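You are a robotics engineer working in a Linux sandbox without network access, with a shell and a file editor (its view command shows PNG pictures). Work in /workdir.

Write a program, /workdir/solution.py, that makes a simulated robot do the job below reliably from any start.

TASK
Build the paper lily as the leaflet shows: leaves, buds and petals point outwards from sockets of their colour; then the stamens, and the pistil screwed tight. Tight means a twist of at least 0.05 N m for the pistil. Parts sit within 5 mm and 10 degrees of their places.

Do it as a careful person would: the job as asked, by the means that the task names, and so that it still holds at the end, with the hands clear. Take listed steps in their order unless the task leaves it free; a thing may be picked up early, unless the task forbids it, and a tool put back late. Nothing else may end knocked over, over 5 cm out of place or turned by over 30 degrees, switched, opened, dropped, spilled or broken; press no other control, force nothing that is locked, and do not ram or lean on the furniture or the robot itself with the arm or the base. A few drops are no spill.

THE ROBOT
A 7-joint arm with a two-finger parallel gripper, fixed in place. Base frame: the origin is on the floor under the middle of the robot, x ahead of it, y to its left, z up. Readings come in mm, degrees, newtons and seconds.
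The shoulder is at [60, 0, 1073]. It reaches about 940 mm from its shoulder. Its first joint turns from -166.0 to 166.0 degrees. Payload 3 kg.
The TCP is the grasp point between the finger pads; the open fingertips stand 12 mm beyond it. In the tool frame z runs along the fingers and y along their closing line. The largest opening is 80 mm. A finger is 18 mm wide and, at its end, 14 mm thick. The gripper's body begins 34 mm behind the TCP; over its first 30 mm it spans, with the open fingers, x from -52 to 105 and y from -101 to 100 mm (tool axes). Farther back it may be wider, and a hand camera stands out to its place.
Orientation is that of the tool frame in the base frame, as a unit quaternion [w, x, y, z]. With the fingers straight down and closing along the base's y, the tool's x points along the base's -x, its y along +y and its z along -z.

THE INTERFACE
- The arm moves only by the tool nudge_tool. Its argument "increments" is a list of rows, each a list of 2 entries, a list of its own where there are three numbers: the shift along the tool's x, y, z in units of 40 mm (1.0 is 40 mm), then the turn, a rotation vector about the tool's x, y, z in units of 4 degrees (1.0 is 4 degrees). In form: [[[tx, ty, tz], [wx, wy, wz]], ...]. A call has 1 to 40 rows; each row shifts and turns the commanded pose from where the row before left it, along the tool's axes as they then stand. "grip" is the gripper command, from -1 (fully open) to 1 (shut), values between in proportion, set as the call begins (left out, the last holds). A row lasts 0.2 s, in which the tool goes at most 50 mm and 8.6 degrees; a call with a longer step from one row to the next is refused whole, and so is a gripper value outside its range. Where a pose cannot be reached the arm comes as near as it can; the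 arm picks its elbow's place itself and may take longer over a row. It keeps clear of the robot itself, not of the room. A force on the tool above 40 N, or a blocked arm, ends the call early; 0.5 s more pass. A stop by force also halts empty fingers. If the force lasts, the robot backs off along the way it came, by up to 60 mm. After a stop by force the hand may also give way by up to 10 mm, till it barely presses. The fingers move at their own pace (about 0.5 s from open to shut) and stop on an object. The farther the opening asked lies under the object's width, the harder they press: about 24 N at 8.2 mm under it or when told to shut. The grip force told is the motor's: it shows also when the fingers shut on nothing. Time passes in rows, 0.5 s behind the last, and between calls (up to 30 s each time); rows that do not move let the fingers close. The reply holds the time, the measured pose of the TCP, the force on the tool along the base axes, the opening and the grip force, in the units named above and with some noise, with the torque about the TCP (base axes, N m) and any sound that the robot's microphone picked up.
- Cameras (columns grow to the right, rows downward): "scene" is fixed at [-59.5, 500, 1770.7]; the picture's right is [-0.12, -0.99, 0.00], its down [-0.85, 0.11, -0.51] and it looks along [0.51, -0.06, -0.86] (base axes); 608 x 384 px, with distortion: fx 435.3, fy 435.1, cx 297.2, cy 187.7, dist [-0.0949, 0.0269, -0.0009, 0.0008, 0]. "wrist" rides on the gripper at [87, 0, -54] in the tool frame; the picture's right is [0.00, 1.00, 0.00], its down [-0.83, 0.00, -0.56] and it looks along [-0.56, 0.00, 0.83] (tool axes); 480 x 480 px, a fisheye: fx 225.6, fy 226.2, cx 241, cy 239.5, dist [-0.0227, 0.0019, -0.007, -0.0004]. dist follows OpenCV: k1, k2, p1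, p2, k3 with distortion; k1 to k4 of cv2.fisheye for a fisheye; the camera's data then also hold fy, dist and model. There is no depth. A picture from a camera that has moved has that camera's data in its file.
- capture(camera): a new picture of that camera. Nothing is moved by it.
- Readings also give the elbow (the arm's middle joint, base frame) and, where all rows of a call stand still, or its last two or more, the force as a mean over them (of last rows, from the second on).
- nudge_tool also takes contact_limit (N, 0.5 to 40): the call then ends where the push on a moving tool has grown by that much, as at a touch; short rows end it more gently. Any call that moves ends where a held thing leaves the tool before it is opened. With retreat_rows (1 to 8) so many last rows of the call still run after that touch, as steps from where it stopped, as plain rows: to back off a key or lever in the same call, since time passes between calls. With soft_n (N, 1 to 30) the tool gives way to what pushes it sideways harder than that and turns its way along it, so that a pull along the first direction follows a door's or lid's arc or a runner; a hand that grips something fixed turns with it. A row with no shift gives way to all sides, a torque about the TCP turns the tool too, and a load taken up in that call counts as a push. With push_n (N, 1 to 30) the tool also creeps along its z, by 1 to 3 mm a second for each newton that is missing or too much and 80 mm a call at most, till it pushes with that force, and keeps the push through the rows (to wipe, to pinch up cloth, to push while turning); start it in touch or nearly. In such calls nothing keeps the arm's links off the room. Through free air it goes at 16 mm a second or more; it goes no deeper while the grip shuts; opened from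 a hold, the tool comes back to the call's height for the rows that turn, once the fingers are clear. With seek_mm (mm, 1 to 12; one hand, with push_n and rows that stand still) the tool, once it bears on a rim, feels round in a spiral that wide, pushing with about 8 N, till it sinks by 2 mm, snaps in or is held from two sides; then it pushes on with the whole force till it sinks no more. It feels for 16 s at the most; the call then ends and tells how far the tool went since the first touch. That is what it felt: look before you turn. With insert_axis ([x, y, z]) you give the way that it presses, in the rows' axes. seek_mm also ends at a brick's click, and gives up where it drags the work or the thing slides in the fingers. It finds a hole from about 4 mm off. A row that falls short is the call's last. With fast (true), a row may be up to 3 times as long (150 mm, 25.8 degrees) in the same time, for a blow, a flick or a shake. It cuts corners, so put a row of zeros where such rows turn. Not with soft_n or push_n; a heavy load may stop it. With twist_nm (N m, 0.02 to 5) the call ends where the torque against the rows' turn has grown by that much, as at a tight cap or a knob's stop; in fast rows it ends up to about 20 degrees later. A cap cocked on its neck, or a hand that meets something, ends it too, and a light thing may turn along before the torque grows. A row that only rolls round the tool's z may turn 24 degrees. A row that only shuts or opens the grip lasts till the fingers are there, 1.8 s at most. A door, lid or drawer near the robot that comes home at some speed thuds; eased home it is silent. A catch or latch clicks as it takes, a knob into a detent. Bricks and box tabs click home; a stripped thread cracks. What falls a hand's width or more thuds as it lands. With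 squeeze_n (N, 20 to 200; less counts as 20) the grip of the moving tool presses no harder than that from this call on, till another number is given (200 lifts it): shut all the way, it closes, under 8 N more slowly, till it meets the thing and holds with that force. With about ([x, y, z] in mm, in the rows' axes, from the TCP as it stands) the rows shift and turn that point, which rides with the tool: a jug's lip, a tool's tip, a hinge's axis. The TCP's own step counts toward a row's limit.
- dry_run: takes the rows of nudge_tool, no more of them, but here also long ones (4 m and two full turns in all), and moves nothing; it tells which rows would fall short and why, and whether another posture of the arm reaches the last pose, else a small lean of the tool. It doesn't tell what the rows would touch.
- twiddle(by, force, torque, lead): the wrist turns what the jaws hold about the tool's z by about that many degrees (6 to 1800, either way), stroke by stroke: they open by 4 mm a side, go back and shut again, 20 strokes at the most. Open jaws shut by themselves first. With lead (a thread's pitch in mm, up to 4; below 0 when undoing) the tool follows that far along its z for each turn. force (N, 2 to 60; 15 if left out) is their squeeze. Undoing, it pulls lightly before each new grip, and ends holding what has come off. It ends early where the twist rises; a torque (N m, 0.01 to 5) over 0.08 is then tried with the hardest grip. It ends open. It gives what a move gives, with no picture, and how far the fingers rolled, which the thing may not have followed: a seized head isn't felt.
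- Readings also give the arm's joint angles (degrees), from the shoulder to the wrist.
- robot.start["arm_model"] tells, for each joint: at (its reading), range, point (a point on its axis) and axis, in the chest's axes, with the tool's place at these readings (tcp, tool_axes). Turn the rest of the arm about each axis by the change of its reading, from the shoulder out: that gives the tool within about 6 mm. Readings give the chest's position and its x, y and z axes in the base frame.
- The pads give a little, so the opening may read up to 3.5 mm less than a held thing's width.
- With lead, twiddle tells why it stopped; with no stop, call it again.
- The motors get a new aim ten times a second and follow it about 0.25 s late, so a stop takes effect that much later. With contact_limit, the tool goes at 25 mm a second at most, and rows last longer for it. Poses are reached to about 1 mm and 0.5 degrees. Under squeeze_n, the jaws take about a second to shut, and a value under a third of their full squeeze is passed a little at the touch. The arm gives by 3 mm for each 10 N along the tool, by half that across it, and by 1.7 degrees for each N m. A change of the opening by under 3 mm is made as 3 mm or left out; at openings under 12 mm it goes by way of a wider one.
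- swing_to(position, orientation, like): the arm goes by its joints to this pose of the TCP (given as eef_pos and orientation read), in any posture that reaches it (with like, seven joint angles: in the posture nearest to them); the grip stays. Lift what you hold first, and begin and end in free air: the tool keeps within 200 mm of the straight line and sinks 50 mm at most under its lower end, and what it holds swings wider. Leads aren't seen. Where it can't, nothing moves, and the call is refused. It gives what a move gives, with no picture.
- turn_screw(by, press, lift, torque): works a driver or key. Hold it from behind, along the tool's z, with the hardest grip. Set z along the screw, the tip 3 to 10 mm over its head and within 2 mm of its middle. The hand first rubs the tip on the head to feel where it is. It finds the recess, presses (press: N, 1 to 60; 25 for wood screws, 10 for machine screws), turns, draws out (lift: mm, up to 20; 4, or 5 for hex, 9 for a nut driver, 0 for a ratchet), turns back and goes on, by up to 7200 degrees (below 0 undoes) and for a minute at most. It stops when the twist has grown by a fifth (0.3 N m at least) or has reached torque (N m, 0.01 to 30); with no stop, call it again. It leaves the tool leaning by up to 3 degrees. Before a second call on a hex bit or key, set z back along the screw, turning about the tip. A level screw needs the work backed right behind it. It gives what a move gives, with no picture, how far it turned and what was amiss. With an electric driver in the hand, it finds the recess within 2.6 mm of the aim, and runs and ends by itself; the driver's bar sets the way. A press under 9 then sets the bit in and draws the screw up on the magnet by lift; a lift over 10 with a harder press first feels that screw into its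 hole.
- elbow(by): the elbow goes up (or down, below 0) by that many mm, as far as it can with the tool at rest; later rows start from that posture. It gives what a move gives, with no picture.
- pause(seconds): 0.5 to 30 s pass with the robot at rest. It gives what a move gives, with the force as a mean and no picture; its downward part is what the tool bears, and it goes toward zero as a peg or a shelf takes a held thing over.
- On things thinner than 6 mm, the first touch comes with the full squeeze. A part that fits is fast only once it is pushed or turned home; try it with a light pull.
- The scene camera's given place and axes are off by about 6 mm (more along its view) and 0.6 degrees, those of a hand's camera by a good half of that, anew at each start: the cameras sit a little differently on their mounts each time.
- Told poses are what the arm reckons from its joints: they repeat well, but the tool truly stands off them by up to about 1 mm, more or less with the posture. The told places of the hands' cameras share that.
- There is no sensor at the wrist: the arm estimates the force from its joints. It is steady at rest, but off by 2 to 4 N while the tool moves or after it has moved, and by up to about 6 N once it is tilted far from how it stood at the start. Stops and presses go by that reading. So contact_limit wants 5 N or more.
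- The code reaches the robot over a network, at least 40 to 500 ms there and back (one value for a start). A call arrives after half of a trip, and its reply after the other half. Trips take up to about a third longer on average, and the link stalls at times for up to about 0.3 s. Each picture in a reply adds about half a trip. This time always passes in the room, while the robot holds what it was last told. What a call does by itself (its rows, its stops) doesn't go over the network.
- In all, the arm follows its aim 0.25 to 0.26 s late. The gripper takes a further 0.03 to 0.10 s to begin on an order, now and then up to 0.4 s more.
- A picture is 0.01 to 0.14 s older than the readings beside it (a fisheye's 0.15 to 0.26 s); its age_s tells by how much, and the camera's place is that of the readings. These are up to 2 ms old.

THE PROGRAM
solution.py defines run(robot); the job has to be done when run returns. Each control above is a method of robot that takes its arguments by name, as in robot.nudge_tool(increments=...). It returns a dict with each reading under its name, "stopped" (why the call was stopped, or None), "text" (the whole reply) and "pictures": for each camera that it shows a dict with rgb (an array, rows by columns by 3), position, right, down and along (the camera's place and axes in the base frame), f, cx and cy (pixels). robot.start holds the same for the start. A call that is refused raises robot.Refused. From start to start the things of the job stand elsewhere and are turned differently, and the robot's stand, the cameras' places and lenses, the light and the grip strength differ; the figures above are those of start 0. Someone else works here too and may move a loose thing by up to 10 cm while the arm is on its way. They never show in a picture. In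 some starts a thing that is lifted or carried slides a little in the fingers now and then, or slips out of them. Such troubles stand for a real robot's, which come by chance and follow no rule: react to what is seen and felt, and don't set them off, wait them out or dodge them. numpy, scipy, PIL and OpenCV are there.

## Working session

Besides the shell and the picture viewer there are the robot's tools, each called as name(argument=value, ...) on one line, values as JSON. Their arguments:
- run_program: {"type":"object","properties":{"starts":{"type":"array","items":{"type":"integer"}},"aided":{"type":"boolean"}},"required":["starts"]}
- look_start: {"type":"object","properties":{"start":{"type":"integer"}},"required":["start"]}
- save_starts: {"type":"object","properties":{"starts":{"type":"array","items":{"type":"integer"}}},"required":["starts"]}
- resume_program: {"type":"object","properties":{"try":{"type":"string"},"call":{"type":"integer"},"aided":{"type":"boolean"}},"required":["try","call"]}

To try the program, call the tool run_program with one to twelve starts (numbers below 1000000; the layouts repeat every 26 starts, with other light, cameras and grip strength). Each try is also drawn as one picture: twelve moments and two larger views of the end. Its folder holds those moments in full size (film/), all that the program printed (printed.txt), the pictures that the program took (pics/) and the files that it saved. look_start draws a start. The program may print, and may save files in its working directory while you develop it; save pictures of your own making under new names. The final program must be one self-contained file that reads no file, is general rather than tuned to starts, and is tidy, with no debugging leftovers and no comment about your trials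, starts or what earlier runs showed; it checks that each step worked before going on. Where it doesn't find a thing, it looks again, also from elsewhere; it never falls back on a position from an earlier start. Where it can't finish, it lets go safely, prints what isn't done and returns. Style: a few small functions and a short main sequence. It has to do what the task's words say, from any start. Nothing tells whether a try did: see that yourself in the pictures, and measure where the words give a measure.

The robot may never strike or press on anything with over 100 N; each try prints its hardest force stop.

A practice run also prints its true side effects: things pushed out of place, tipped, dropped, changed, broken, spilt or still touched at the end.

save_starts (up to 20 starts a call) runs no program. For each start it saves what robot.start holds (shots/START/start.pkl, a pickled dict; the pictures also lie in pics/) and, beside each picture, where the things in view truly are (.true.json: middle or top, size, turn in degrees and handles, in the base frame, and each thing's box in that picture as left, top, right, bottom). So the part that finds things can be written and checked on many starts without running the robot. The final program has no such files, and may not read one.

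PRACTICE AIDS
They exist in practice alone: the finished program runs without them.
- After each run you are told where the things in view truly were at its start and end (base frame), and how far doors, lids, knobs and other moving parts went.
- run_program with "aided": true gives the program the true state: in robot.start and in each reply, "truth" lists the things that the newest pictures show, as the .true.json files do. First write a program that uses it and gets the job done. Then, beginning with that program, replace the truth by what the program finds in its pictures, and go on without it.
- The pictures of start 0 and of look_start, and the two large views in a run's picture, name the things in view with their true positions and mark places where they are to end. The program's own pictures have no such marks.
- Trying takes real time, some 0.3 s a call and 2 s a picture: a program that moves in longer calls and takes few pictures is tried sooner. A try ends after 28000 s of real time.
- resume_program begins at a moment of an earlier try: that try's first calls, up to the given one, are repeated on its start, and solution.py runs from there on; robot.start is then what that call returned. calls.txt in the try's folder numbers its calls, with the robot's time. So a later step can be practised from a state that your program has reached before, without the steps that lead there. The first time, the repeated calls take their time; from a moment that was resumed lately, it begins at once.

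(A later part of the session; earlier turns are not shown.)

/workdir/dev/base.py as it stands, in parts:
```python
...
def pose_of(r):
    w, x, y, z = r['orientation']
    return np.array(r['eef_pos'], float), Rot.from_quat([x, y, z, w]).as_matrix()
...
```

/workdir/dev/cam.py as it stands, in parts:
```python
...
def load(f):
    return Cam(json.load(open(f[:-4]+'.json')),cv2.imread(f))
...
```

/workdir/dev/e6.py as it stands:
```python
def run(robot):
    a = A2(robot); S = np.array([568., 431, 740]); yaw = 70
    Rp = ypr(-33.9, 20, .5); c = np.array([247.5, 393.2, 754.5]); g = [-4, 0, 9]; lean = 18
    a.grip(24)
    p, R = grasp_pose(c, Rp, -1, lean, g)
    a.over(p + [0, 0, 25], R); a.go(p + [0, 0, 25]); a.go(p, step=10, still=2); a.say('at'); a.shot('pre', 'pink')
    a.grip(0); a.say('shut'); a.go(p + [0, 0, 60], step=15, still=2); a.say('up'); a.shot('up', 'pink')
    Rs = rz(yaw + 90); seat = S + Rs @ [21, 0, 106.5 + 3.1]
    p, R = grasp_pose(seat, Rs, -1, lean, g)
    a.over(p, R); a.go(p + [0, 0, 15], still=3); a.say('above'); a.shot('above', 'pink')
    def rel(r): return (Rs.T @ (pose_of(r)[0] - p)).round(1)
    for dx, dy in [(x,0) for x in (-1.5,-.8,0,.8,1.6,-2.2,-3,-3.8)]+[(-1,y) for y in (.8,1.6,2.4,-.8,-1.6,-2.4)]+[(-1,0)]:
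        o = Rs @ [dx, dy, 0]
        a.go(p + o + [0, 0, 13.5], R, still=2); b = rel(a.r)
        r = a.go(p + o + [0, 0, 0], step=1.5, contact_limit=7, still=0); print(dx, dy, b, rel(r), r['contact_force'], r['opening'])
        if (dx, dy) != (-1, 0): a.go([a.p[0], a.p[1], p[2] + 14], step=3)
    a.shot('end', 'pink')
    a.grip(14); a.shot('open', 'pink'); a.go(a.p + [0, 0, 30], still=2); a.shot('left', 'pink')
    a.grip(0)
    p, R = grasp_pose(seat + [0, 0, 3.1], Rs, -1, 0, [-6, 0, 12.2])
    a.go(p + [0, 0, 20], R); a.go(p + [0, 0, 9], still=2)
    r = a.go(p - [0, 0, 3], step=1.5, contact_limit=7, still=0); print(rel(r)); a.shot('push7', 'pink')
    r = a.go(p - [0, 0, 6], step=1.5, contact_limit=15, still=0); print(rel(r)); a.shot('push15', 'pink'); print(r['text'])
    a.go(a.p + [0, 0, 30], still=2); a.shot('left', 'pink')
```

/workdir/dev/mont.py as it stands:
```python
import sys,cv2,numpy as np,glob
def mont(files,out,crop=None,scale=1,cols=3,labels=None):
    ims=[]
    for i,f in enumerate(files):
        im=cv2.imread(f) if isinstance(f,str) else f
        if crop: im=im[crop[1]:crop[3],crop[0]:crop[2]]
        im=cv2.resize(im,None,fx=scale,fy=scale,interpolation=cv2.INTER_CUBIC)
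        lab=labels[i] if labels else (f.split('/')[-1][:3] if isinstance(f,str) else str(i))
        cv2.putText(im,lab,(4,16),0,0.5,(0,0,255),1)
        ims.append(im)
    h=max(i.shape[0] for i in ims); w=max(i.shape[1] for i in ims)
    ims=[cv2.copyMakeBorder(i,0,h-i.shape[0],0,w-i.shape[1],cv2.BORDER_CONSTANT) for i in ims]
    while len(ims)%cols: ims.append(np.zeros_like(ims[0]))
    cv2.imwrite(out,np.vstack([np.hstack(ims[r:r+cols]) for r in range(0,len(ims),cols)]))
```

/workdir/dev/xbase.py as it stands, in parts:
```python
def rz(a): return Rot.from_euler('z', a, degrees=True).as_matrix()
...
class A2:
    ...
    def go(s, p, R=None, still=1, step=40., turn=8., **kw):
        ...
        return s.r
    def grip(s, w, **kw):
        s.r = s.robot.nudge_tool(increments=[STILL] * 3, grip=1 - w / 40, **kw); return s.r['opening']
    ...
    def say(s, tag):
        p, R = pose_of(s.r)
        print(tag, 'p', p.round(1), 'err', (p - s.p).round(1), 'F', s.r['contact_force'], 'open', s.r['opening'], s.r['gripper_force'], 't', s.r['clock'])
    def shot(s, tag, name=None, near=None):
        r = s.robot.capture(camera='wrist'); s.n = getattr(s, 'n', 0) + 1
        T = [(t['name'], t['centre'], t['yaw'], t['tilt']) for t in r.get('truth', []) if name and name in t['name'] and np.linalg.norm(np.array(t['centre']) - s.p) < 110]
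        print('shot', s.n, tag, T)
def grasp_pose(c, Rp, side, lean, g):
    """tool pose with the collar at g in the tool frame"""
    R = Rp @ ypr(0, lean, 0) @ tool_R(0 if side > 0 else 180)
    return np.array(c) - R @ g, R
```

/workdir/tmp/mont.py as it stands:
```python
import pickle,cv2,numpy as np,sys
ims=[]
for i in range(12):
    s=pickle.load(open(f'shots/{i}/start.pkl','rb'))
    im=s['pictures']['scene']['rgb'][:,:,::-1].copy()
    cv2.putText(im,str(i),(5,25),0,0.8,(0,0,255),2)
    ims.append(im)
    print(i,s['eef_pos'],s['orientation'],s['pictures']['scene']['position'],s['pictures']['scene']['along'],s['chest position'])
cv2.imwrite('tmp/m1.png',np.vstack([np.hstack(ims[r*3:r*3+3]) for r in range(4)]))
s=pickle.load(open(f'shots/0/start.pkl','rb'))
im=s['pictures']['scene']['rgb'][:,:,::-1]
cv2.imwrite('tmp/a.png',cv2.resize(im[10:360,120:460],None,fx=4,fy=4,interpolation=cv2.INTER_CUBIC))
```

```bash
cd /workdir; cat runs/010_start10/printed.txt
```

```text
at p [249.3 391.7 763.9] err [-0.1 -0.1 -0.2] F [2.8, -2.3, -1.5] open 24.4 0.0 t 6.6
shot 1 pre [('pink petal', [285.0, 368.0, 745.0], -34.0, 19)]
shut p [249.3 392.1 764.4] err [-0.1  0.3  0.3] F [3.1, -2.3, -1.6] open 11.0 0.1 t 7.5
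up p [248.9 391.8 824.1] err [-0.5  0.   0. ] F [1.3, -1.2, -2.7] open 11.0 0.1 t 9.3
shot 2 up [('pink petal', [287.0, 366.0, 745.0], -34.0, 19)]
above p [549.2 437.7 874.5] err [-0.  -0.1  0.1] F [-0.7, 0.9, -0.7] open 11.0 0.0 t 17.0
shot 3 above []
-1.5 0 [-1.6  0.3 14. ] [-1.5 -0.3  6. ] [-0.7, -0.7, 0.7] 11.0
-0.8 0 [-0.5  0.1 12.5] [-0.5 -0.3  5.6] [-0.5, -0.9, 2.5] 11.0
0 0 [ 0.9 -0.3 13.2] [ 1.1 -0.5  5. ] [-0.3, -0.1, 1.7] 11.0
0.8 0 [ 1.2  0.  13.4] [1.6 0.2 4.7] [0.4, -1.2, 0.1] 11.0
1.6 0 [ 2.6 -0.2 13.3] [ 3.  -0.   4.2] [1.5, -0.8, -0.1] 11.0
-2.2 0 [-1.3  0.3 12.9] [-1.2 -0.1  5.9] [0.1, -1.9, -0.1] 11.0
-3 0 [-1.  -0.  13.1] [-0.9 -0.4  5.7] [-1.7, -2.2, -0.1] 11.0
-3.8 0 [-2.  -0.3 13. ] [-1.5 -0.2  5.8] [-0.8, -1.4, -1.1] 11.0
-1 0.8 [ 0.9  0.9 13.2] [0.8 0.4 5.3] [-0.6, -0.9, 0.1] 11.0
-1 1.6 [ 1.8  1.3 13.3] [1.3 1.1 4.9] [0.0, -1.0, -0.6] 11.0
-1 2.4 [ 1.3  1.8 13.8] [2.  1.7 4.9] [-0.6, -1.3, 0.7] 11.0
-1 -0.8 [ 1.7 -1.  13.4] [ 1.7 -1.1  5. ] [0.5, -1.4, 1.3] 11.0
-1 -1.6 [ 2.6 -1.4 13.9] [ 2.4 -1.4  4.6] [0.0, -1.0, 0.3] 11.0
-1 -2.4 [ 2.4 -2.7 12.6] [ 2.4 -2.6  4.8] [-0.7, 0.0, 1.3] 11.0
-1 0 [ 3.2 -0.1 13.1] [ 3.2 -0.6  4.4] [-1.1, -0.1, 0.6] 11.0
shot 4 end []
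shot 5 open []
shot 6 left []
[4.3 0.2 0.5]
shot 7 push7 []
[4.3 0.2 0.3]
shot 8 push15 []
clock: 102.8
eef_pos: [549.8, 437.4, 865.2]
orientation: [-0.002, 0.985, -0.172, 0.002]
contact_force: [-2.2, -3.5, 12.0]
ft_torque: [-0.09, 0.22, -0.16]
opening: 0.0
gripper_force: 22.7
joint angles: [29.5, 34.2, 13.5, 102.7, -11.0, 44.0, -111.6]
elbow: [263.0, 137.1, 1289.1]
joints allow a turn about the tool's z of: [270.0, -120.0]
chest position: [-0.3, -0.0, 1072.9]
chest axes: [[1.0, 0.0, 0.0003], [0.0, 1.0, 0.0002], [-0.0003, -0.0002, 1.0]]
stops so far: 1, the hardest at 40 N
shot 9 left []
```

```bash
cd /workdir; ls runs/010_start10/pics | head -30; cat runs/010_start10/calls.txt | head -12; ./py - <<'E'
from mont import *
f=sorted(glob.glob('runs/010_start10/pics/*wrist.png'))
g=sorted(glob.glob('runs/005_start10/pics/*wrist.png'))
print(f,g)
mont([f[1],f[2],g[1],g[2]] if len(f)>9 else [f[0],f[1],g[0],g[1]],'tmp/a.png',crop=(160,270,320,430),scale=3.5,cols=2)
E
```

```text
000_scene.json
000_scene.png
000_wrist.json
000_wrist.png
006_wrist.json
006_wrist.png
009_wrist.json
009_wrist.png
015_wrist.json
015_wrist.png
073_wrist.json
073_wrist.png
075_wrist.json
075_wrist.png
077_wrist.json
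077_wrist.png
083_wrist.json
083_wrist.png
086_wrist.json
086_wrist.png
088_wrist.json
088_wrist.png
1 1.4 s nudge_tool
2 3.3 s swing_to
3 5.0 s nudge_tool
4 6.6 s nudge_tool
5 6.7 s capture
6 7.5 s nudge_tool
7 9.3 s nudge_tool
8 9.3 s capture
9 10.9 s nudge_tool
10 15.2 s swing_to
11 17.0 s nudge_tool
12 17.0 s capture
['runs/010_start10/pics/000_wrist.png', 'runs/010_start10/pics/006_wrist.png', 'runs/010_start10/pics/009_wrist.png', 'runs/010_start10/pics/015_wrist.png', 'runs/010_start10/pics/073_wrist.png', 'runs/010_start10/pics/075_wrist.png', 'runs/010_start10/pics/077_wrist.png', 'runs/010_start10/pics/083_wrist.png', 'runs/010_start10/pics/086_wrist.png', 'runs/010_start10/pics/088_wrist.png'] ['runs/005_start10/pics/000_wrist.png', 'runs/005_start10/pics/056_wrist.png', 'runs/005_start10/pics/058_wrist.png', 'runs/005_start10/pics/061_wrist.png', 'runs/005_start10/pics/066_wrist.png', 'runs/005_start10/pics/068_wrist.png', 'runs/005_start10/pics/070_wrist.png', 'runs/005_start10/pics/073_wrist.png', 'runs/005_start10/pics/075_wrist.png']
```

View /workdir/tmp/a.png

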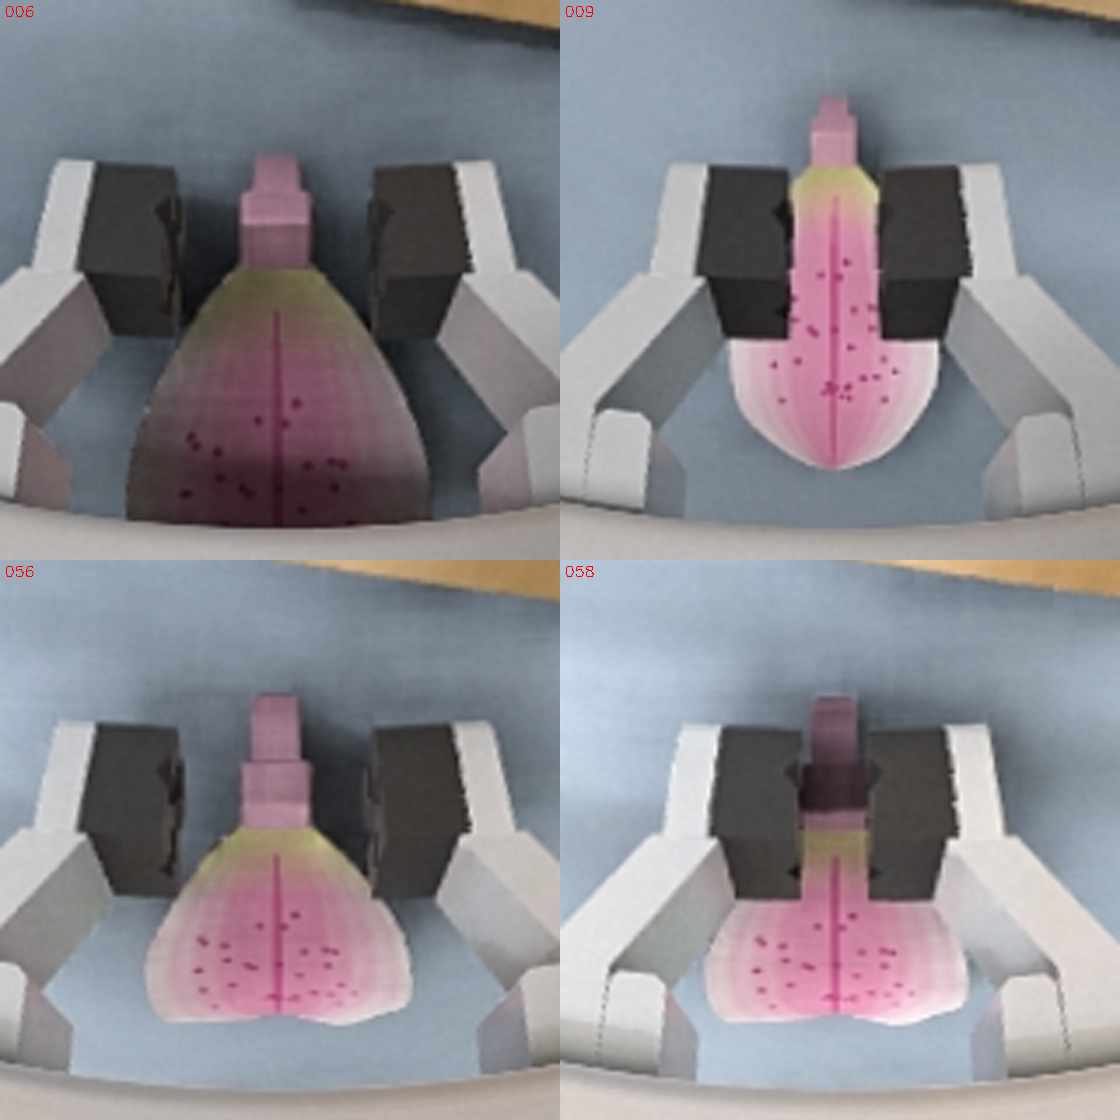

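```bash
cd /workdir; python3 - <<'E'
s=open('dev/xbase.py').read()
s=s.replace("""    def grip(s, w, **kw):""","""    def exact(s, p, R=None, tol=.3, n=4):
        s.go(p, R, still=2, step=15)
        for i in range(n):
            q, Q = pose_of(s.r); e = p - q
            if np.linalg.norm(e) < tol: break
            s.p = p - e; s.go(p, still=2)
        return i
    def grip(s, w, **kw):""")
open('dev/xbase.py','w').write(s)
s=open('dev/e6.py').read()
s=s.replace("g = [-4, 0, 9]","g = [-7, 0, 9]").replace("a.go(p + o + [0, 0, 13.5], R, still=2); b","print(a.exact(p + o + [0, 0, 13.5], R),end=' '); b").replace("a.grip(0); a.say('shut')","print(a.grip(0, squeeze_n=25), a.r['stopped']); a.say('shut')")
open('dev/e6.py','w').write(s)
E
cat dev/base.py dev/xbase.py dev/e6.py > solution.py
```

```text
(no output)
```

run_program(starts=[10], aided=true)

```text
start 10: the program ran to its end; ended at 153 s after 121 calls; force stops 0; side effects: none; picture: runs/011_start10/film.png
truly, at the start (base frame, mm): flower stand middle [568.0, 431.0, 809.0], turned 70.0 degrees; paper leaf middle [410.0, 529.0, 745.0], turned 45.0 degrees; paper leaf middle [147.0, 749.0, 745.0], turned 179.0 degrees; paper leaf middle [487.0, 320.0, 745.0], turned -41.0 degrees; paper bud middle [635.0, 71.0, 773.0], turned 47.0 degrees; paper bud middle [797.0, -8.0, 747.0], turned 129.0 degrees; pink petal middle [285.0, 368.0, 745.0], turned -34.0 degrees; pink petal middle [374.0, 830.0, 745.0], turned -77.0 degrees; pink petal middle [154.0, 510.0, 751.0], turned 50.0 degrees; red petal middle [471.0, 214.0, 746.0], turned -107.0 degrees; red petal middle [650.0, 255.0, 756.0], turned -131.0 degrees; red petal middle [884.0, 281.0, 746.0], turned -27.0 degrees;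 stamen ring middle [387.0, 273.0, 766.0], turned -122.0 degrees; pistil middle [594.0, 101.0, 783.0], turned -133.0 degrees; peg board middle [212.0, 566.0, 750.0], turned -45.0 degrees
truly, at the end (base frame, mm): flower stand middle [567.0, 431.0, 809.0], turned 71.0 degrees; paper leaf middle [410.0, 529.0, 745.0], turned 45.0 degrees; paper leaf middle [147.0, 749.0, 745.0], turned 179.0 degrees; paper leaf middle [487.0, 320.0, 745.0], turned -41.0 degrees; paper bud middle [635.0, 71.0, 773.0], turned 47.0 degrees; paper bud middle [797.0, -8.0, 747.0], turned 129.0 degrees; pink petal middle [524.0, 445.0, 807.0], turned 162.0 degrees; pink petal middle [374.0, 830.0, 745.0], turned -77.0 degrees; pink petal middle [154.0, 510.0, 751.0], turned 50.0 degrees; red petal middle [471.0, 214.0, 746.0], turned -107.0 degrees; red petal middle [650.0, 255.0, 756.0], turned -131.0 degrees; red petal middle [884.0, 281.0, 746.0], turned -27.0 degrees; stamen ring middle [387.0, 273.0, 766.0], turned -122.0 degrees; pistil middle [594.0, 101.0, 783.0], turned -133.0 degrees; leaflet middle [647.0, 681.0, 873.0], turned -38.0 degrees; peg board middle [636.0, 124.0, 750.0], turned -43.0 degrees
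at p [247.1 393.1 766.4] err [-0.4 -0.   0.5] F [2.4, -2.5, -1.2] open 24.4 0.0 t 6.7
shot 1 pre [('pink petal', [285.0, 368.0, 745.0], -34.0, 19)]
8.1 None
shut p [247.1 393.1 766.4] err [-0.4 -0.   0.5] F [2.6, -2.4, -1.1] open 8.1 23.3 t 8.3
up p [247.  392.6 825.5] err [-0.5 -0.5 -0.4] F [2.4, -1.1, -1.3] open 8.1 23.6 t 10.1
shot 2 up [('pink petal', [284.0, 368.0, 804.0], -34.0, 19)]
above p [551.3 437.2 875.5] err [-0.6  0.3  0.2] F [1.4, -0.5, 0.8] open 8.1 23.0 t 18.0
shot 3 above [('pink petal', [504.0, 454.0, 870.0], 160.0, 0)]
3 -1.5 0 [-1.  -0.3 14. ] [-0.5  0.1  5.5] [0.5, -0.9, 3.0] 8.1
3 -0.8 0 [-0.4  0.3 13.9] [-0.5 -0.   5.6] [1.1, -1.0, 0.7] 8.1
3 0 0 [-0.7 -0.3 13.2] [-0.4 -0.1  5.7] [1.0, -1.7, 1.2] 8.1
2 0.8 0 [ 1.  -0.1 13.7] [-0.5  0.5  5.6] [-0.2, -2.2, 0.7] 8.1
1 1.6 0 [ 1.5 -0.2 13.5] [ 0.4 -0.2  8.8] [1.0, -2.1, 0.6] 8.1
3 -2.2 0 [-2.1 -0.2 13.6] [-1.1 -0.8  9.2] [1.0, -1.7, -0.7] 8.1
3 -3 0 [-2.8  0.6 13.5] [-2.9  0.3 11.2] [0.6, -1.8, -0.3] 8.1
3 -3.8 0 [-5.  -0.4 13.3] [-5.1 -0.3 11.2] [-1.0, -1.7, -0.2] 8.1
3 -1 0.8 [-1.5  1.3 14.2] [-0.5  0.5  5.7] [-0.3, -0.3, 1.0] 8.1
3 -1 1.6 [-2.1  1.7 13.7] [-0.1  0.5  8.3] [-0.4, 0.9, 0.3] 8.1
1 -1 2.4 [-1.3  2.4 13.5] [-0.1  1.1  8.3] [-0.4, 1.4, -0.2] 8.1
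3 -1 -0.8 [-0.5 -1.  13.8] [-0.8 -0.3 10.1] [0.3, -2.2, 1.0] 8.1
3 -1 -1.6 [-1.  -2.  13.2] [-1.  -1.9 11.2] [1.6, -0.4, 0.9] 8.1
3 -1 -2.4 [-1.7 -2.6 13.1] [-1.4 -2.8 11.2] [-1.1, -1.3, 0.8] 8.1
3 -1 0 [-0.5  0.2 13.5] [-0.3  0.4  9.2] [0.6, -0.1, 0.4] 8.1
shot 4 end [('pink petal', [505.0, 454.0, 863.0], 160.0, 2)]
shot 5 open [('pink petal', [523.0, 445.0, 807.0], 162.0, 80)]
shot 6 left [('pink petal', [523.0, 445.0, 807.0], 162.0, 80)]
[0.8 0.2 0.5]
shot 7 push7 [('pink petal', [524.0, 445.0, 807.0], 162.0, 80)]
[0.9 0.2 0.5]
shot 8 push15 [('pink petal', [524.0, 445.0, 807.0], 162.0, 80)]
clock: 151.7
eef_pos: [553.0, 436.2, 865.4]
orientation: [0.0, 0.985, -0.173, 0.002]
contact_force: [0.4, -1.5, 0.5]
ft_torque: [0.01, 0.23, -0.14]
opening: 0.0
gripper_force: 3.3
joint angles: [29.0, 34.5, 13.8, 102.1, -11.3, 44.6, -111.5]
elbow: [265.1, 136.1, 1288.0]
joints allow a turn about the tool's z of: [270.0, -120.0]
chest position: [-0.0, 0.2, 1072.9]
chest axes: [[1.0, 0.0, 0.0], [0.0, 1.0, 0.0], [0.0, 0.0, 1.0]]
stopped in row 5: the force on the tool changed by as much as was asked; the commanded pose now lies on the row's line, as far along as the tool got
shot 9 left [('pink petal', [524.0, 445.0, 807.0], 162.0, 80)]
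```

```bash
cd /workdir; head -40 runs/011_start10/printed.txt; tail -3 runs/011_start10/printed.txt
```

```text
at p [247.1 393.1 766.4] err [-0.4 -0.   0.5] F [2.4, -2.5, -1.2] open 24.4 0.0 t 6.7
shot 1 pre [('pink petal', [285.0, 368.0, 745.0], -34.0, 19)]
8.1 None
shut p [247.1 393.1 766.4] err [-0.4 -0.   0.5] F [2.6, -2.4, -1.1] open 8.1 23.3 t 8.3
up p [247.  392.6 825.5] err [-0.5 -0.5 -0.4] F [2.4, -1.1, -1.3] open 8.1 23.6 t 10.1
shot 2 up [('pink petal', [284.0, 368.0, 804.0], -34.0, 19)]
above p [551.3 437.2 875.5] err [-0.6  0.3  0.2] F [1.4, -0.5, 0.8] open 8.1 23.0 t 18.0
shot 3 above [('pink petal', [504.0, 454.0, 870.0], 160.0, 0)]
3 -1.5 0 [-1.  -0.3 14. ] [-0.5  0.1  5.5] [0.5, -0.9, 3.0] 8.1
3 -0.8 0 [-0.4  0.3 13.9] [-0.5 -0.   5.6] [1.1, -1.0, 0.7] 8.1
3 0 0 [-0.7 -0.3 13.2] [-0.4 -0.1  5.7] [1.0, -1.7, 1.2] 8.1
2 0.8 0 [ 1.  -0.1 13.7] [-0.5  0.5  5.6] [-0.2, -2.2, 0.7] 8.1
1 1.6 0 [ 1.5 -0.2 13.5] [ 0.4 -0.2  8.8] [1.0, -2.1, 0.6] 8.1
3 -2.2 0 [-2.1 -0.2 13.6] [-1.1 -0.8  9.2] [1.0, -1.7, -0.7] 8.1
3 -3 0 [-2.8  0.6 13.5] [-2.9  0.3 11.2] [0.6, -1.8, -0.3] 8.1
3 -3.8 0 [-5.  -0.4 13.3] [-5.1 -0.3 11.2] [-1.0, -1.7, -0.2] 8.1
3 -1 0.8 [-1.5  1.3 14.2] [-0.5  0.5  5.7] [-0.3, -0.3, 1.0] 8.1
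3 -1 1.6 [-2.1  1.7 13.7] [-0.1  0.5  8.3] [-0.4, 0.9, 0.3] 8.1
1 -1 2.4 [-1.3  2.4 13.5] [-0.1  1.1  8.3] [-0.4, 1.4, -0.2] 8.1
3 -1 -0.8 [-0.5 -1.  13.8] [-0.8 -0.3 10.1] [0.3, -2.2, 1.0] 8.1
3 -1 -1.6 [-1.  -2.  13.2] [-1.  -1.9 11.2] [1.6, -0.4, 0.9] 8.1
3 -1 -2.4 [-1.7 -2.6 13.1] [-1.4 -2.8 11.2] [-1.1, -1.3, 0.8] 8.1
3 -1 0 [-0.5  0.2 13.5] [-0.3  0.4  9.2] [0.6, -0.1, 0.4] 8.1
shot 4 end [('pink petal', [505.0, 454.0, 863.0], 160.0, 2)]
shot 5 open [('pink petal', [523.0, 445.0, 807.0], 162.0, 80)]
shot 6 left [('pink petal', [523.0, 445.0, 807.0], 162.0, 80)]
[0.8 0.2 0.5]
shot 7 push7 [('pink petal', [524.0, 445.0, 807.0], 162.0, 80)]
[0.9 0.2 0.5]
shot 8 push15 [('pink petal', [524.0, 445.0, 807.0], 162.0, 80)]
clock: 151.7
eef_pos: [553.0, 436.2, 865.4]
orientation: [0.0, 0.985, -0.173, 0.002]
contact_force: [0.4, -1.5, 0.5]
ft_torque: [0.01, 0.23, -0.14]
opening: 0.0
gripper_force: 3.3
joint angles: [29.0, 34.5, 13.8, 102.1, -11.3, 44.6, -111.5]
elbow: [265.1, 136.1, 1288.0]
joints allow a turn about the tool's z of: [270.0, -120.0]
chest axes: [[1.0, 0.0, 0.0], [0.0, 1.0, 0.0], [0.0, 0.0, 1.0]]
stopped in row 5: the force on the tool changed by as much as was asked; the commanded pose now lies on the row's line, as far along as the tool got
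shot 9 left [('pink petal', [524.0, 445.0, 807.0], 162.0, 80)]
```

```bash
cd /workdir; cat > dev/e7.py <<'E'
def run(robot):
    a = A2(robot); S = np.array([568., 431, 740]); yaw = 70
    g = [-7, 0, 9]; lean = 18
    Rs = rz(yaw + 90); seat = S + Rs @ [21, 0, 106.5 + 3.1]
    p, R = grasp_pose(seat, Rs, -1, lean, g)
    def rel(r): return (Rs.T @ (pose_of(r)[0] - p)).round(1)
    o = Rs @ [-.5, .4, 0]
    a.go(p + o + [0, 0, 13.5], R, still=2); b = rel(a.r); a.shot('rim', 'pink')
    r = a.go(p + o + [0, 0, 0], step=1.5, contact_limit=7, still=0); print(b, rel(r), r['contact_force'], r['opening'])
    a.shot('end', 'pink')
    a.grip(12); a.shot('open', 'pink'); a.go(a.p + [0, 0, 30], still=2); a.shot('left', 'pink')
    a.grip(0)
    p, R = grasp_pose(seat + [0, 0, 3.1], Rs, -1, 0, [-7, 0, 12.2])
    a.go(p + [0, 0, 20], R); a.go(p + [0, 0, 9], still=2)
    r = a.go(p - [0, 0, 3], step=1.5, contact_limit=7, still=0); print(rel(r)); a.shot('push7', 'pink')
    r = a.go(p - [0, 0, 6], step=1.5, contact_limit=15, still=0); print(rel(r)); a.shot('push15', 'pink'); print(r['text'])
    a.go(a.p + [0, 0, 30], still=2); a.shot('left', 'pink')
E
cat dev/base.py dev/xbase.py dev/e7.py > solution.py
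```

```text
(no output)
```

resume_program(try="011_start10", call=12, aided=true)

```text
start 10: the program ran to its end; ended at 33 s after 17 calls; force stops 0; side effects: none; picture: runs/012_start10/film.png
truly, at the start (base frame, mm): flower stand middle [568.0, 431.0, 809.0], turned 70.0 degrees; paper leaf middle [410.0, 529.0, 745.0], turned 45.0 degrees; paper leaf middle [147.0, 749.0, 745.0], turned 179.0 degrees; paper leaf middle [487.0, 320.0, 745.0], turned -41.0 degrees; paper bud middle [635.0, 71.0, 773.0], turned 47.0 degrees; paper bud middle [797.0, -8.0, 747.0], turned 129.0 degrees; pink petal middle [285.0, 368.0, 745.0], turned -34.0 degrees; pink petal middle [374.0, 830.0, 745.0], turned -77.0 degrees; pink petal middle [154.0, 510.0, 751.0], turned 50.0 degrees; red petal middle [471.0, 214.0, 746.0], turned -107.0 degrees; red petal middle [650.0, 255.0, 756.0], turned -131.0 degrees; red petal middle [884.0, 281.0, 746.0], turned -27.0 degrees; stamen ring middle [387.0, 273.0, 766.0], turned -122.0 degrees; pistil middle [594.0, 101.0, 783.0], turned -133.0 degrees; peg board middle [212.0, 566.0, 750.0], turned -45.0 degrees
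truly, at the end (base frame, mm): flower stand middle [568.0, 431.0, 809.0], turned 70.0 degrees; paper leaf middle [410.0, 529.0, 745.0], turned 45.0 degrees; paper leaf middle [147.0, 749.0, 745.0], turned 179.0 degrees; paper leaf middle [487.0, 320.0, 745.0], turned -41.0 degrees; paper bud middle [635.0, 71.0, 773.0], turned 47.0 degrees; paper bud middle [797.0, -8.0, 747.0], turned 129.0 degrees; pink petal middle [505.0, 453.0, 852.0], turned 160.0 degrees; pink petal middle [374.0, 830.0, 745.0], turned -77.0 degrees; pink petal middle [154.0, 510.0, 751.0], turned 50.0 degrees; red petal middle [471.0, 214.0, 746.0], turned -107.0 degrees; red petal middle [650.0, 255.0, 756.0], turned -131.0 degrees; red petal middle [884.0, 281.0, 746.0], turned -27.0 degrees; stamen ring middle [387.0, 273.0, 766.0], turned -122.0 degrees; pistil middle [594.0, 101.0, 783.0], turned -133.0 degrees; leaflet middle [647.0, 681.0, 873.0], turned -38.0 degrees; peg board middle [636.0, 124.0, 750.0], turned -43.0 degrees
shot 1 rim [('pink petal', [506.0, 453.0, 870.0], 160.0, 1)]
[-1.2  0.1 13.7] [-0.7  0.4  5.6] [0.1, 0.3, 1.0] 8.1
shot 2 end [('pink petal', [505.0, 453.0, 861.0], 160.0, 1)]
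shot 3 open [('pink petal', [505.0, 453.0, 853.0], 160.0, 4)]
shot 4 left [('pink petal', [505.0, 453.0, 852.0], 160.0, 4)]
[-0.8 -0.3  0.7]
shot 5 push7 [('pink petal', [505.0, 453.0, 854.0], 161.0, 1)]
[-0.9 -0.4  0.5]
shot 6 push15 [('pink petal', [505.0, 453.0, 855.0], 160.0, 1)]
clock: 31.9
eef_pos: [555.8, 435.9, 865.4]
orientation: [0.0, 0.985, -0.17, 0.0]
contact_force: [1.4, -3.5, 12.1]
ft_torque: [0.31, 0.2, -0.09]
opening: 0.0
gripper_force: 14.5
joint angles: [30.5, 34.6, 11.9, 101.5, -9.5, 44.9, -113.2]
elbow: [262.9, 140.1, 1286.8]
joints allow a turn about the tool's z of: [270.0, -120.0]
chest position: [-0.2, -0.0, 1072.9]
chest axes: [[1.0, 0.0, 0.0002], [0.0, 1.0, 0.0002], [-0.0002, -0.0002, 1.0]]
shot 7 left [('pink petal', [505.0, 453.0, 852.0], 160.0, 4)]
```

```bash
cd /workdir; head -12 runs/012_start10/printed.txt; ./py - <<'E'
from mont import *
f=sorted(glob.glob('runs/012_start10/pics/*wrist.png'))
print(f)
mont(f[-7:-1],'tmp/a.png',crop=(160,240,320,420),scale=2.5,cols=3)
E
```

```text
shot 1 rim [('pink petal', [506.0, 453.0, 870.0], 160.0, 1)]
[-1.2  0.1 13.7] [-0.7  0.4  5.6] [0.1, 0.3, 1.0] 8.1
shot 2 end [('pink petal', [505.0, 453.0, 861.0], 160.0, 1)]
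shot 3 open [('pink petal', [505.0, 453.0, 853.0], 160.0, 4)]
shot 4 left [('pink petal', [505.0, 453.0, 852.0], 160.0, 4)]
[-0.8 -0.3  0.7]
shot 5 push7 [('pink petal', [505.0, 453.0, 854.0], 161.0, 1)]
[-0.9 -0.4  0.5]
shot 6 push15 [('pink petal', [505.0, 453.0, 855.0], 160.0, 1)]
clock: 31.9
eef_pos: [555.8, 435.9, 865.4]
orientation: [0.0, 0.985, -0.17, 0.0]
['runs/012_start10/pics/016_wrist.png', 'runs/012_start10/pics/018_wrist.png', 'runs/012_start10/pics/020_wrist.png', 'runs/012_start10/pics/022_wrist.png', 'runs/012_start10/pics/025_wrist.png', 'runs/012_start10/pics/031_wrist.png', 'runs/012_start10/pics/033_wrist.png', 'runs/012_start10/pics/035_wrist.png']
```

View /workdir/tmp/a.png

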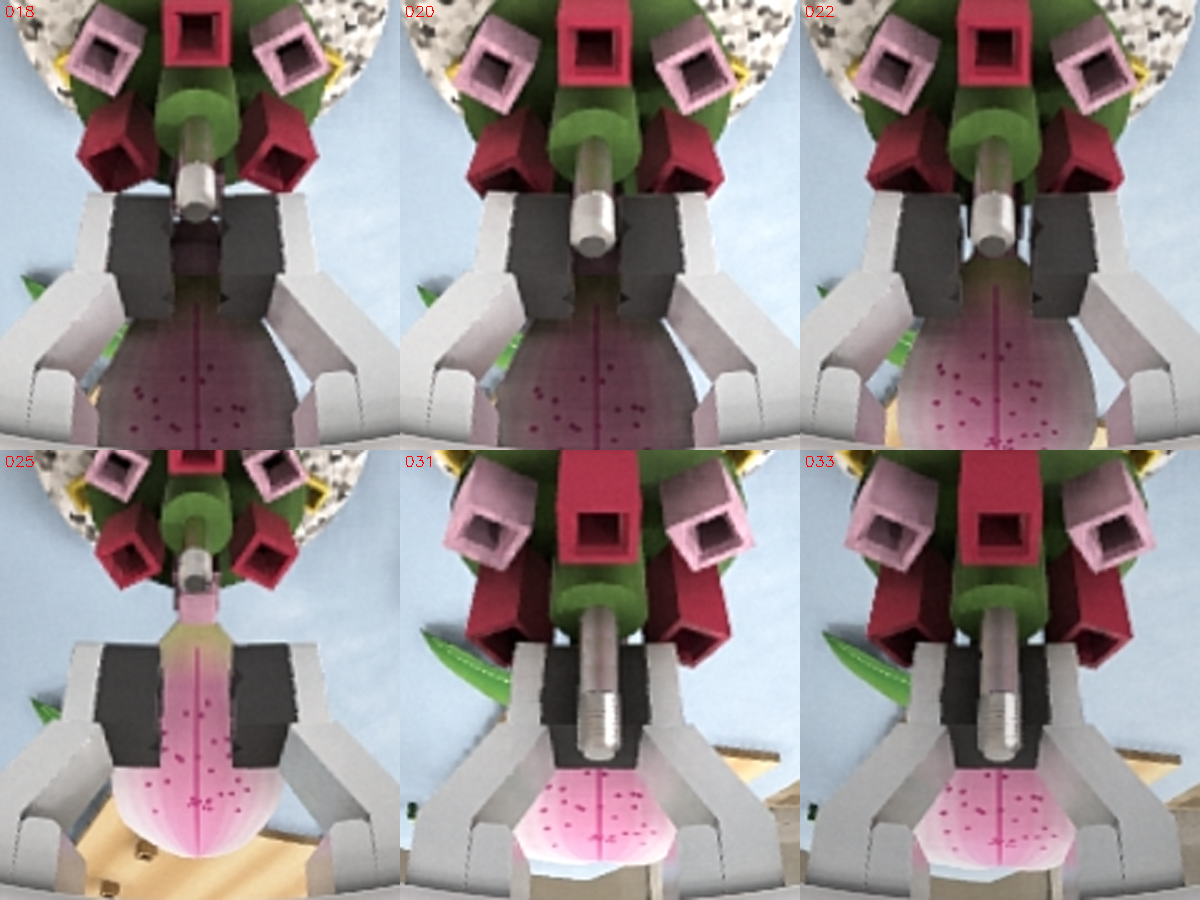

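```bash
cd /workdir; cat > tmp/t2.py <<'E'
import json,numpy as np,cv2
from mont import mont
ims=[]
col={'paper leaf':(0,160,0),'paper bud':(0,200,230),'pink petal':(220,130,255),'red petal':(0,0,220),'stamen ring':(0,100,255),'pistil':(100,100,0),'flower stand':(80,80,80),'peg board':(60,130,190),'leaflet':(0,0,0)}
for n in range(13):
    T={}
    for c in ('scene','wrist'):
        for t in json.load(open(f'shots/{n}/pics/000_{c}.true.json'))['things']: T[(t['name'],tuple(t['centre']))]=t
    im=np.full((460,460,3),255,np.uint8); px=lambda p:(int((950-p[1])*.4),int((1100-p[0])*.4))
    for r in (797,870): cv2.circle(im,px((60,0)),int(r*.4),(200,200,200),1)
    cnt={}
    for t in T.values():
        c=np.array(t['centre'][:2]); a=np.radians(t['yaw']); R=np.array([[np.cos(a),-np.sin(a)],[np.sin(a),np.cos(a)]]); s=np.array(t['size'][:2])/2
        P=np.array([px(c+R@(s*k)) for k in ((1,1),(1,-1),(-1,-1),(-1,1))]); cv2.polylines(im,[P],True,col[t['name']],1)
        if 'pe' in t['name'] and 'board' not in t['name']: cv2.circle(im,px(c-R@[s[0]-4,0]),3,col[t['name']],-1); cv2.putText(im,str(t['tilt']),px(c),0,.35,(0,0,0))
        cnt[t['name']]=cnt.get(t['name'],0)+1
    print(n,cnt,[(t['name'][:5],round(np.hypot(t['centre'][0]-60,t['centre'][1]))) for t in T.values() if np.hypot(t['centre'][0]-60,t['centre'][1])>780 and t['name']!='leaflet'])
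    ims.append(im)
mont(ims[:12],'tmp/a.png',cols=4)
E
./py tmp/t2.py
```

```text
0 [430.0, 100.4, 1038.2] [0.0, 0.001, 1.0, 0.0] [ -59.5  500.  1770.7] [ 0.5082 -0.0632 -0.8589] [-0.1, -0.1, 1072.9]
1 [45.3, 422.8, 1036.7] [-0.001, 0.001, 1.0, 0.0] [-364.6  827.8 1537.7] [ 0.6568 -0.2537 -0.7102] [0.0, -0.1, 1072.8]
2 [385.7, 317.0, 1084.9] [0.0, 0.0, 1.0, 0.0] [  691.6 -1060.5  2069. ] [-0.087   0.7261 -0.682 ] [-0.0, 0.0, 1072.8]
3 [455.3, 61.4, 1029.5] [0.0, 0.0, 1.0, 0.0] [-197.4  588.9 1496.3] [ 0.6428 -0.2679 -0.7176] [-0.2, -0.1, 1072.9]
4 [186.1, 401.5, 1026.1] [0.0, 0.0, 1.0, 0.0] [ 833.8 -731.2 1800.2] [-0.1831  0.6662 -0.723 ] [0.0, -0.1, 1072.8]
5 [136.7, 374.9, 1073.0] [0.0, -0.001, 1.0, -0.001] [ 782.7 -415.6 1660.5] [-0.2365  0.5571 -0.7961] [-0.0, 0.0, 1073.1]
6 [396.5, 19.2, 1040.9] [0.0, -0.001, 1.0, 0.0] [-275.   652.7 1492.5] [ 0.6946 -0.2404 -0.678 ] [0.1, -0.1, 1073.0]
7 [479.0, 263.8, 1070.3] [0.0, 0.0, 1.0, 0.0] [-296.1  658.9 1481.1] [ 0.7551 -0.2272 -0.615 ] [0.1, -0.1, 1073.1]
8 [446.6, -20.2, 1035.0] [-0.001, 0.001, 1.0, 0.0] [-483.2  412.2 1424.3] [ 0.814  -0.0111 -0.5807] [0.1, -0.1, 1073.1]
9 [365.3, -89.4, 1072.1] [0.0, 0.0, 1.0, 0.0] [ 837.2 -855.7 1804.9] [-0.1915  0.7447 -0.6393] [-0.0, 0.1, 1073.0]
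10 [352.1, 333.8, 1078.4] [0.0, 0.001, 1.0, 0.0] [ 798.9 -425.5 1504.7] [-0.2832  0.6437 -0.711 ] [-0.0, 0.2, 1072.9]
11 [405.0, 266.3, 1095.1] [-0.001, 0.0, 1.0, -0.001] [ 670.2 -780.4 1821.3] [-0.1168  0.6885 -0.7158] [0.1, 0.0, 1072.9]Traceback (most recent call last):
  File "/workdir/tmp/t2.py", line 2, in <module>
    from mont import mont
ImportError: cannot import name 'mont' from 'mont' (/workdir/tmp/mont.py)
```

View /workdir/tmp/a.png

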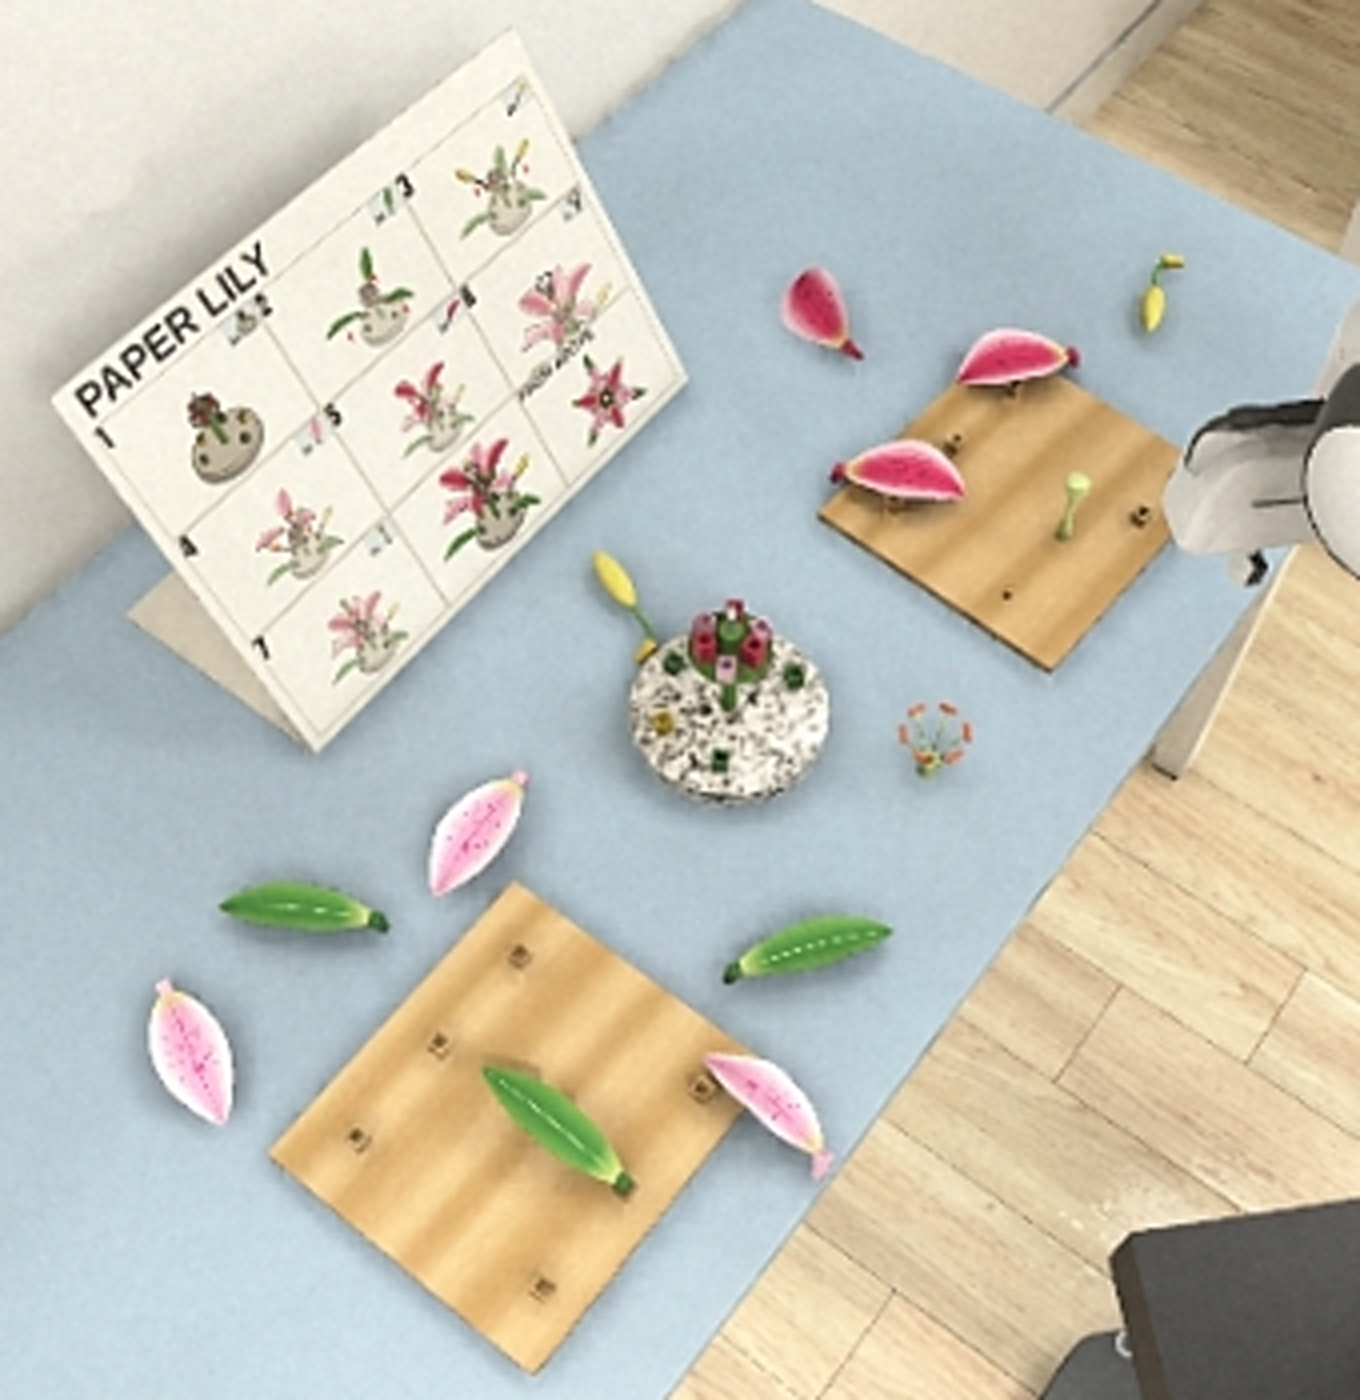

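```bash
cd /workdir; rm tmp/mont.py; ./py tmp/t2.py
```

```text
0 {'flower stand': 1, 'paper leaf': 3, 'paper bud': 2, 'pink petal': 3, 'red petal': 3, 'stamen ring': 1, 'pistil': 1, 'peg board': 1} [('paper', 791), ('paper', 835), ('pink ', 819), ('red p', 891)]
1 {'flower stand': 1, 'paper leaf': 3, 'paper bud': 1, 'pink petal': 3, 'red petal': 3, 'stamen ring': 1, 'pistil': 1, 'peg board': 1} [('paper', 878), ('pink ', 782)]
2 {'flower stand': 1, 'paper leaf': 3, 'paper bud': 2, 'pink petal': 3, 'red petal': 3, 'stamen ring': 1, 'pistil': 1, 'peg board': 1} [('pink ', 792), ('red p', 843)]
3 {'flower stand': 1, 'paper leaf': 3, 'paper bud': 2, 'pink petal': 3, 'red petal': 3, 'stamen ring': 1, 'pistil': 1, 'peg board': 1} [('paper', 811), ('red p', 842), ('red p', 857), ('stame', 782)]
4 {'flower stand': 1, 'paper leaf': 3, 'paper bud': 2, 'pink petal': 3, 'red petal': 3, 'stamen ring': 1, 'pistil': 1, 'peg board': 1} [('red p', 815), ('red p', 794)]
5 {'flower stand': 1, 'paper leaf': 3, 'paper bud': 2, 'pink petal': 3, 'red petal': 3, 'stamen ring': 1, 'pistil': 1, 'peg board': 1} [('paper', 799)]
6 {'flower stand': 1, 'paper leaf': 3, 'paper bud': 2, 'pink petal': 3, 'red petal': 3, 'stamen ring': 1, 'pistil': 1, 'peg board': 1} [('pink ', 789), ('red p', 798)]
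7 {'flower stand': 1, 'paper leaf': 3, 'paper bud': 2, 'pink petal': 3, 'red petal': 3, 'stamen ring': 1, 'pistil': 1, 'peg board': 1} [('paper', 822), ('paper', 800), ('pink ', 810), ('red p', 782), ('red p', 886)]
8 {'flower stand': 1, 'paper leaf': 3, 'paper bud': 2, 'pink petal': 3, 'red petal': 3, 'stamen ring': 1, 'pistil': 1, 'peg board': 1} []
9 {'flower stand': 1, 'paper leaf': 3, 'paper bud': 2, 'pink petal': 3, 'red petal': 3, 'stamen ring': 1, 'pistil': 1} [('pink ', 879), ('red p', 787), ('red p', 861)]
10 {'flower stand': 1, 'paper leaf': 3, 'paper bud': 2, 'pink petal': 3, 'red petal': 3, 'stamen ring': 1, 'pistil': 1, 'peg board': 1} [('pink ', 887), ('red p', 871)]
11 {'flower stand': 1, 'paper leaf': 3, 'paper bud': 2, 'pink petal': 3, 'red petal': 3, 'stamen ring': 1, 'pistil': 1} [('paper', 873), ('red p', 802)]
12 {'flower stand': 1, 'paper leaf': 3, 'paper bud': 2, 'pink petal': 3, 'red petal': 3, 'stamen ring': 1, 'pistil': 1, 'peg board': 1, 'leaflet': 1} [('pink ', 801)]
```

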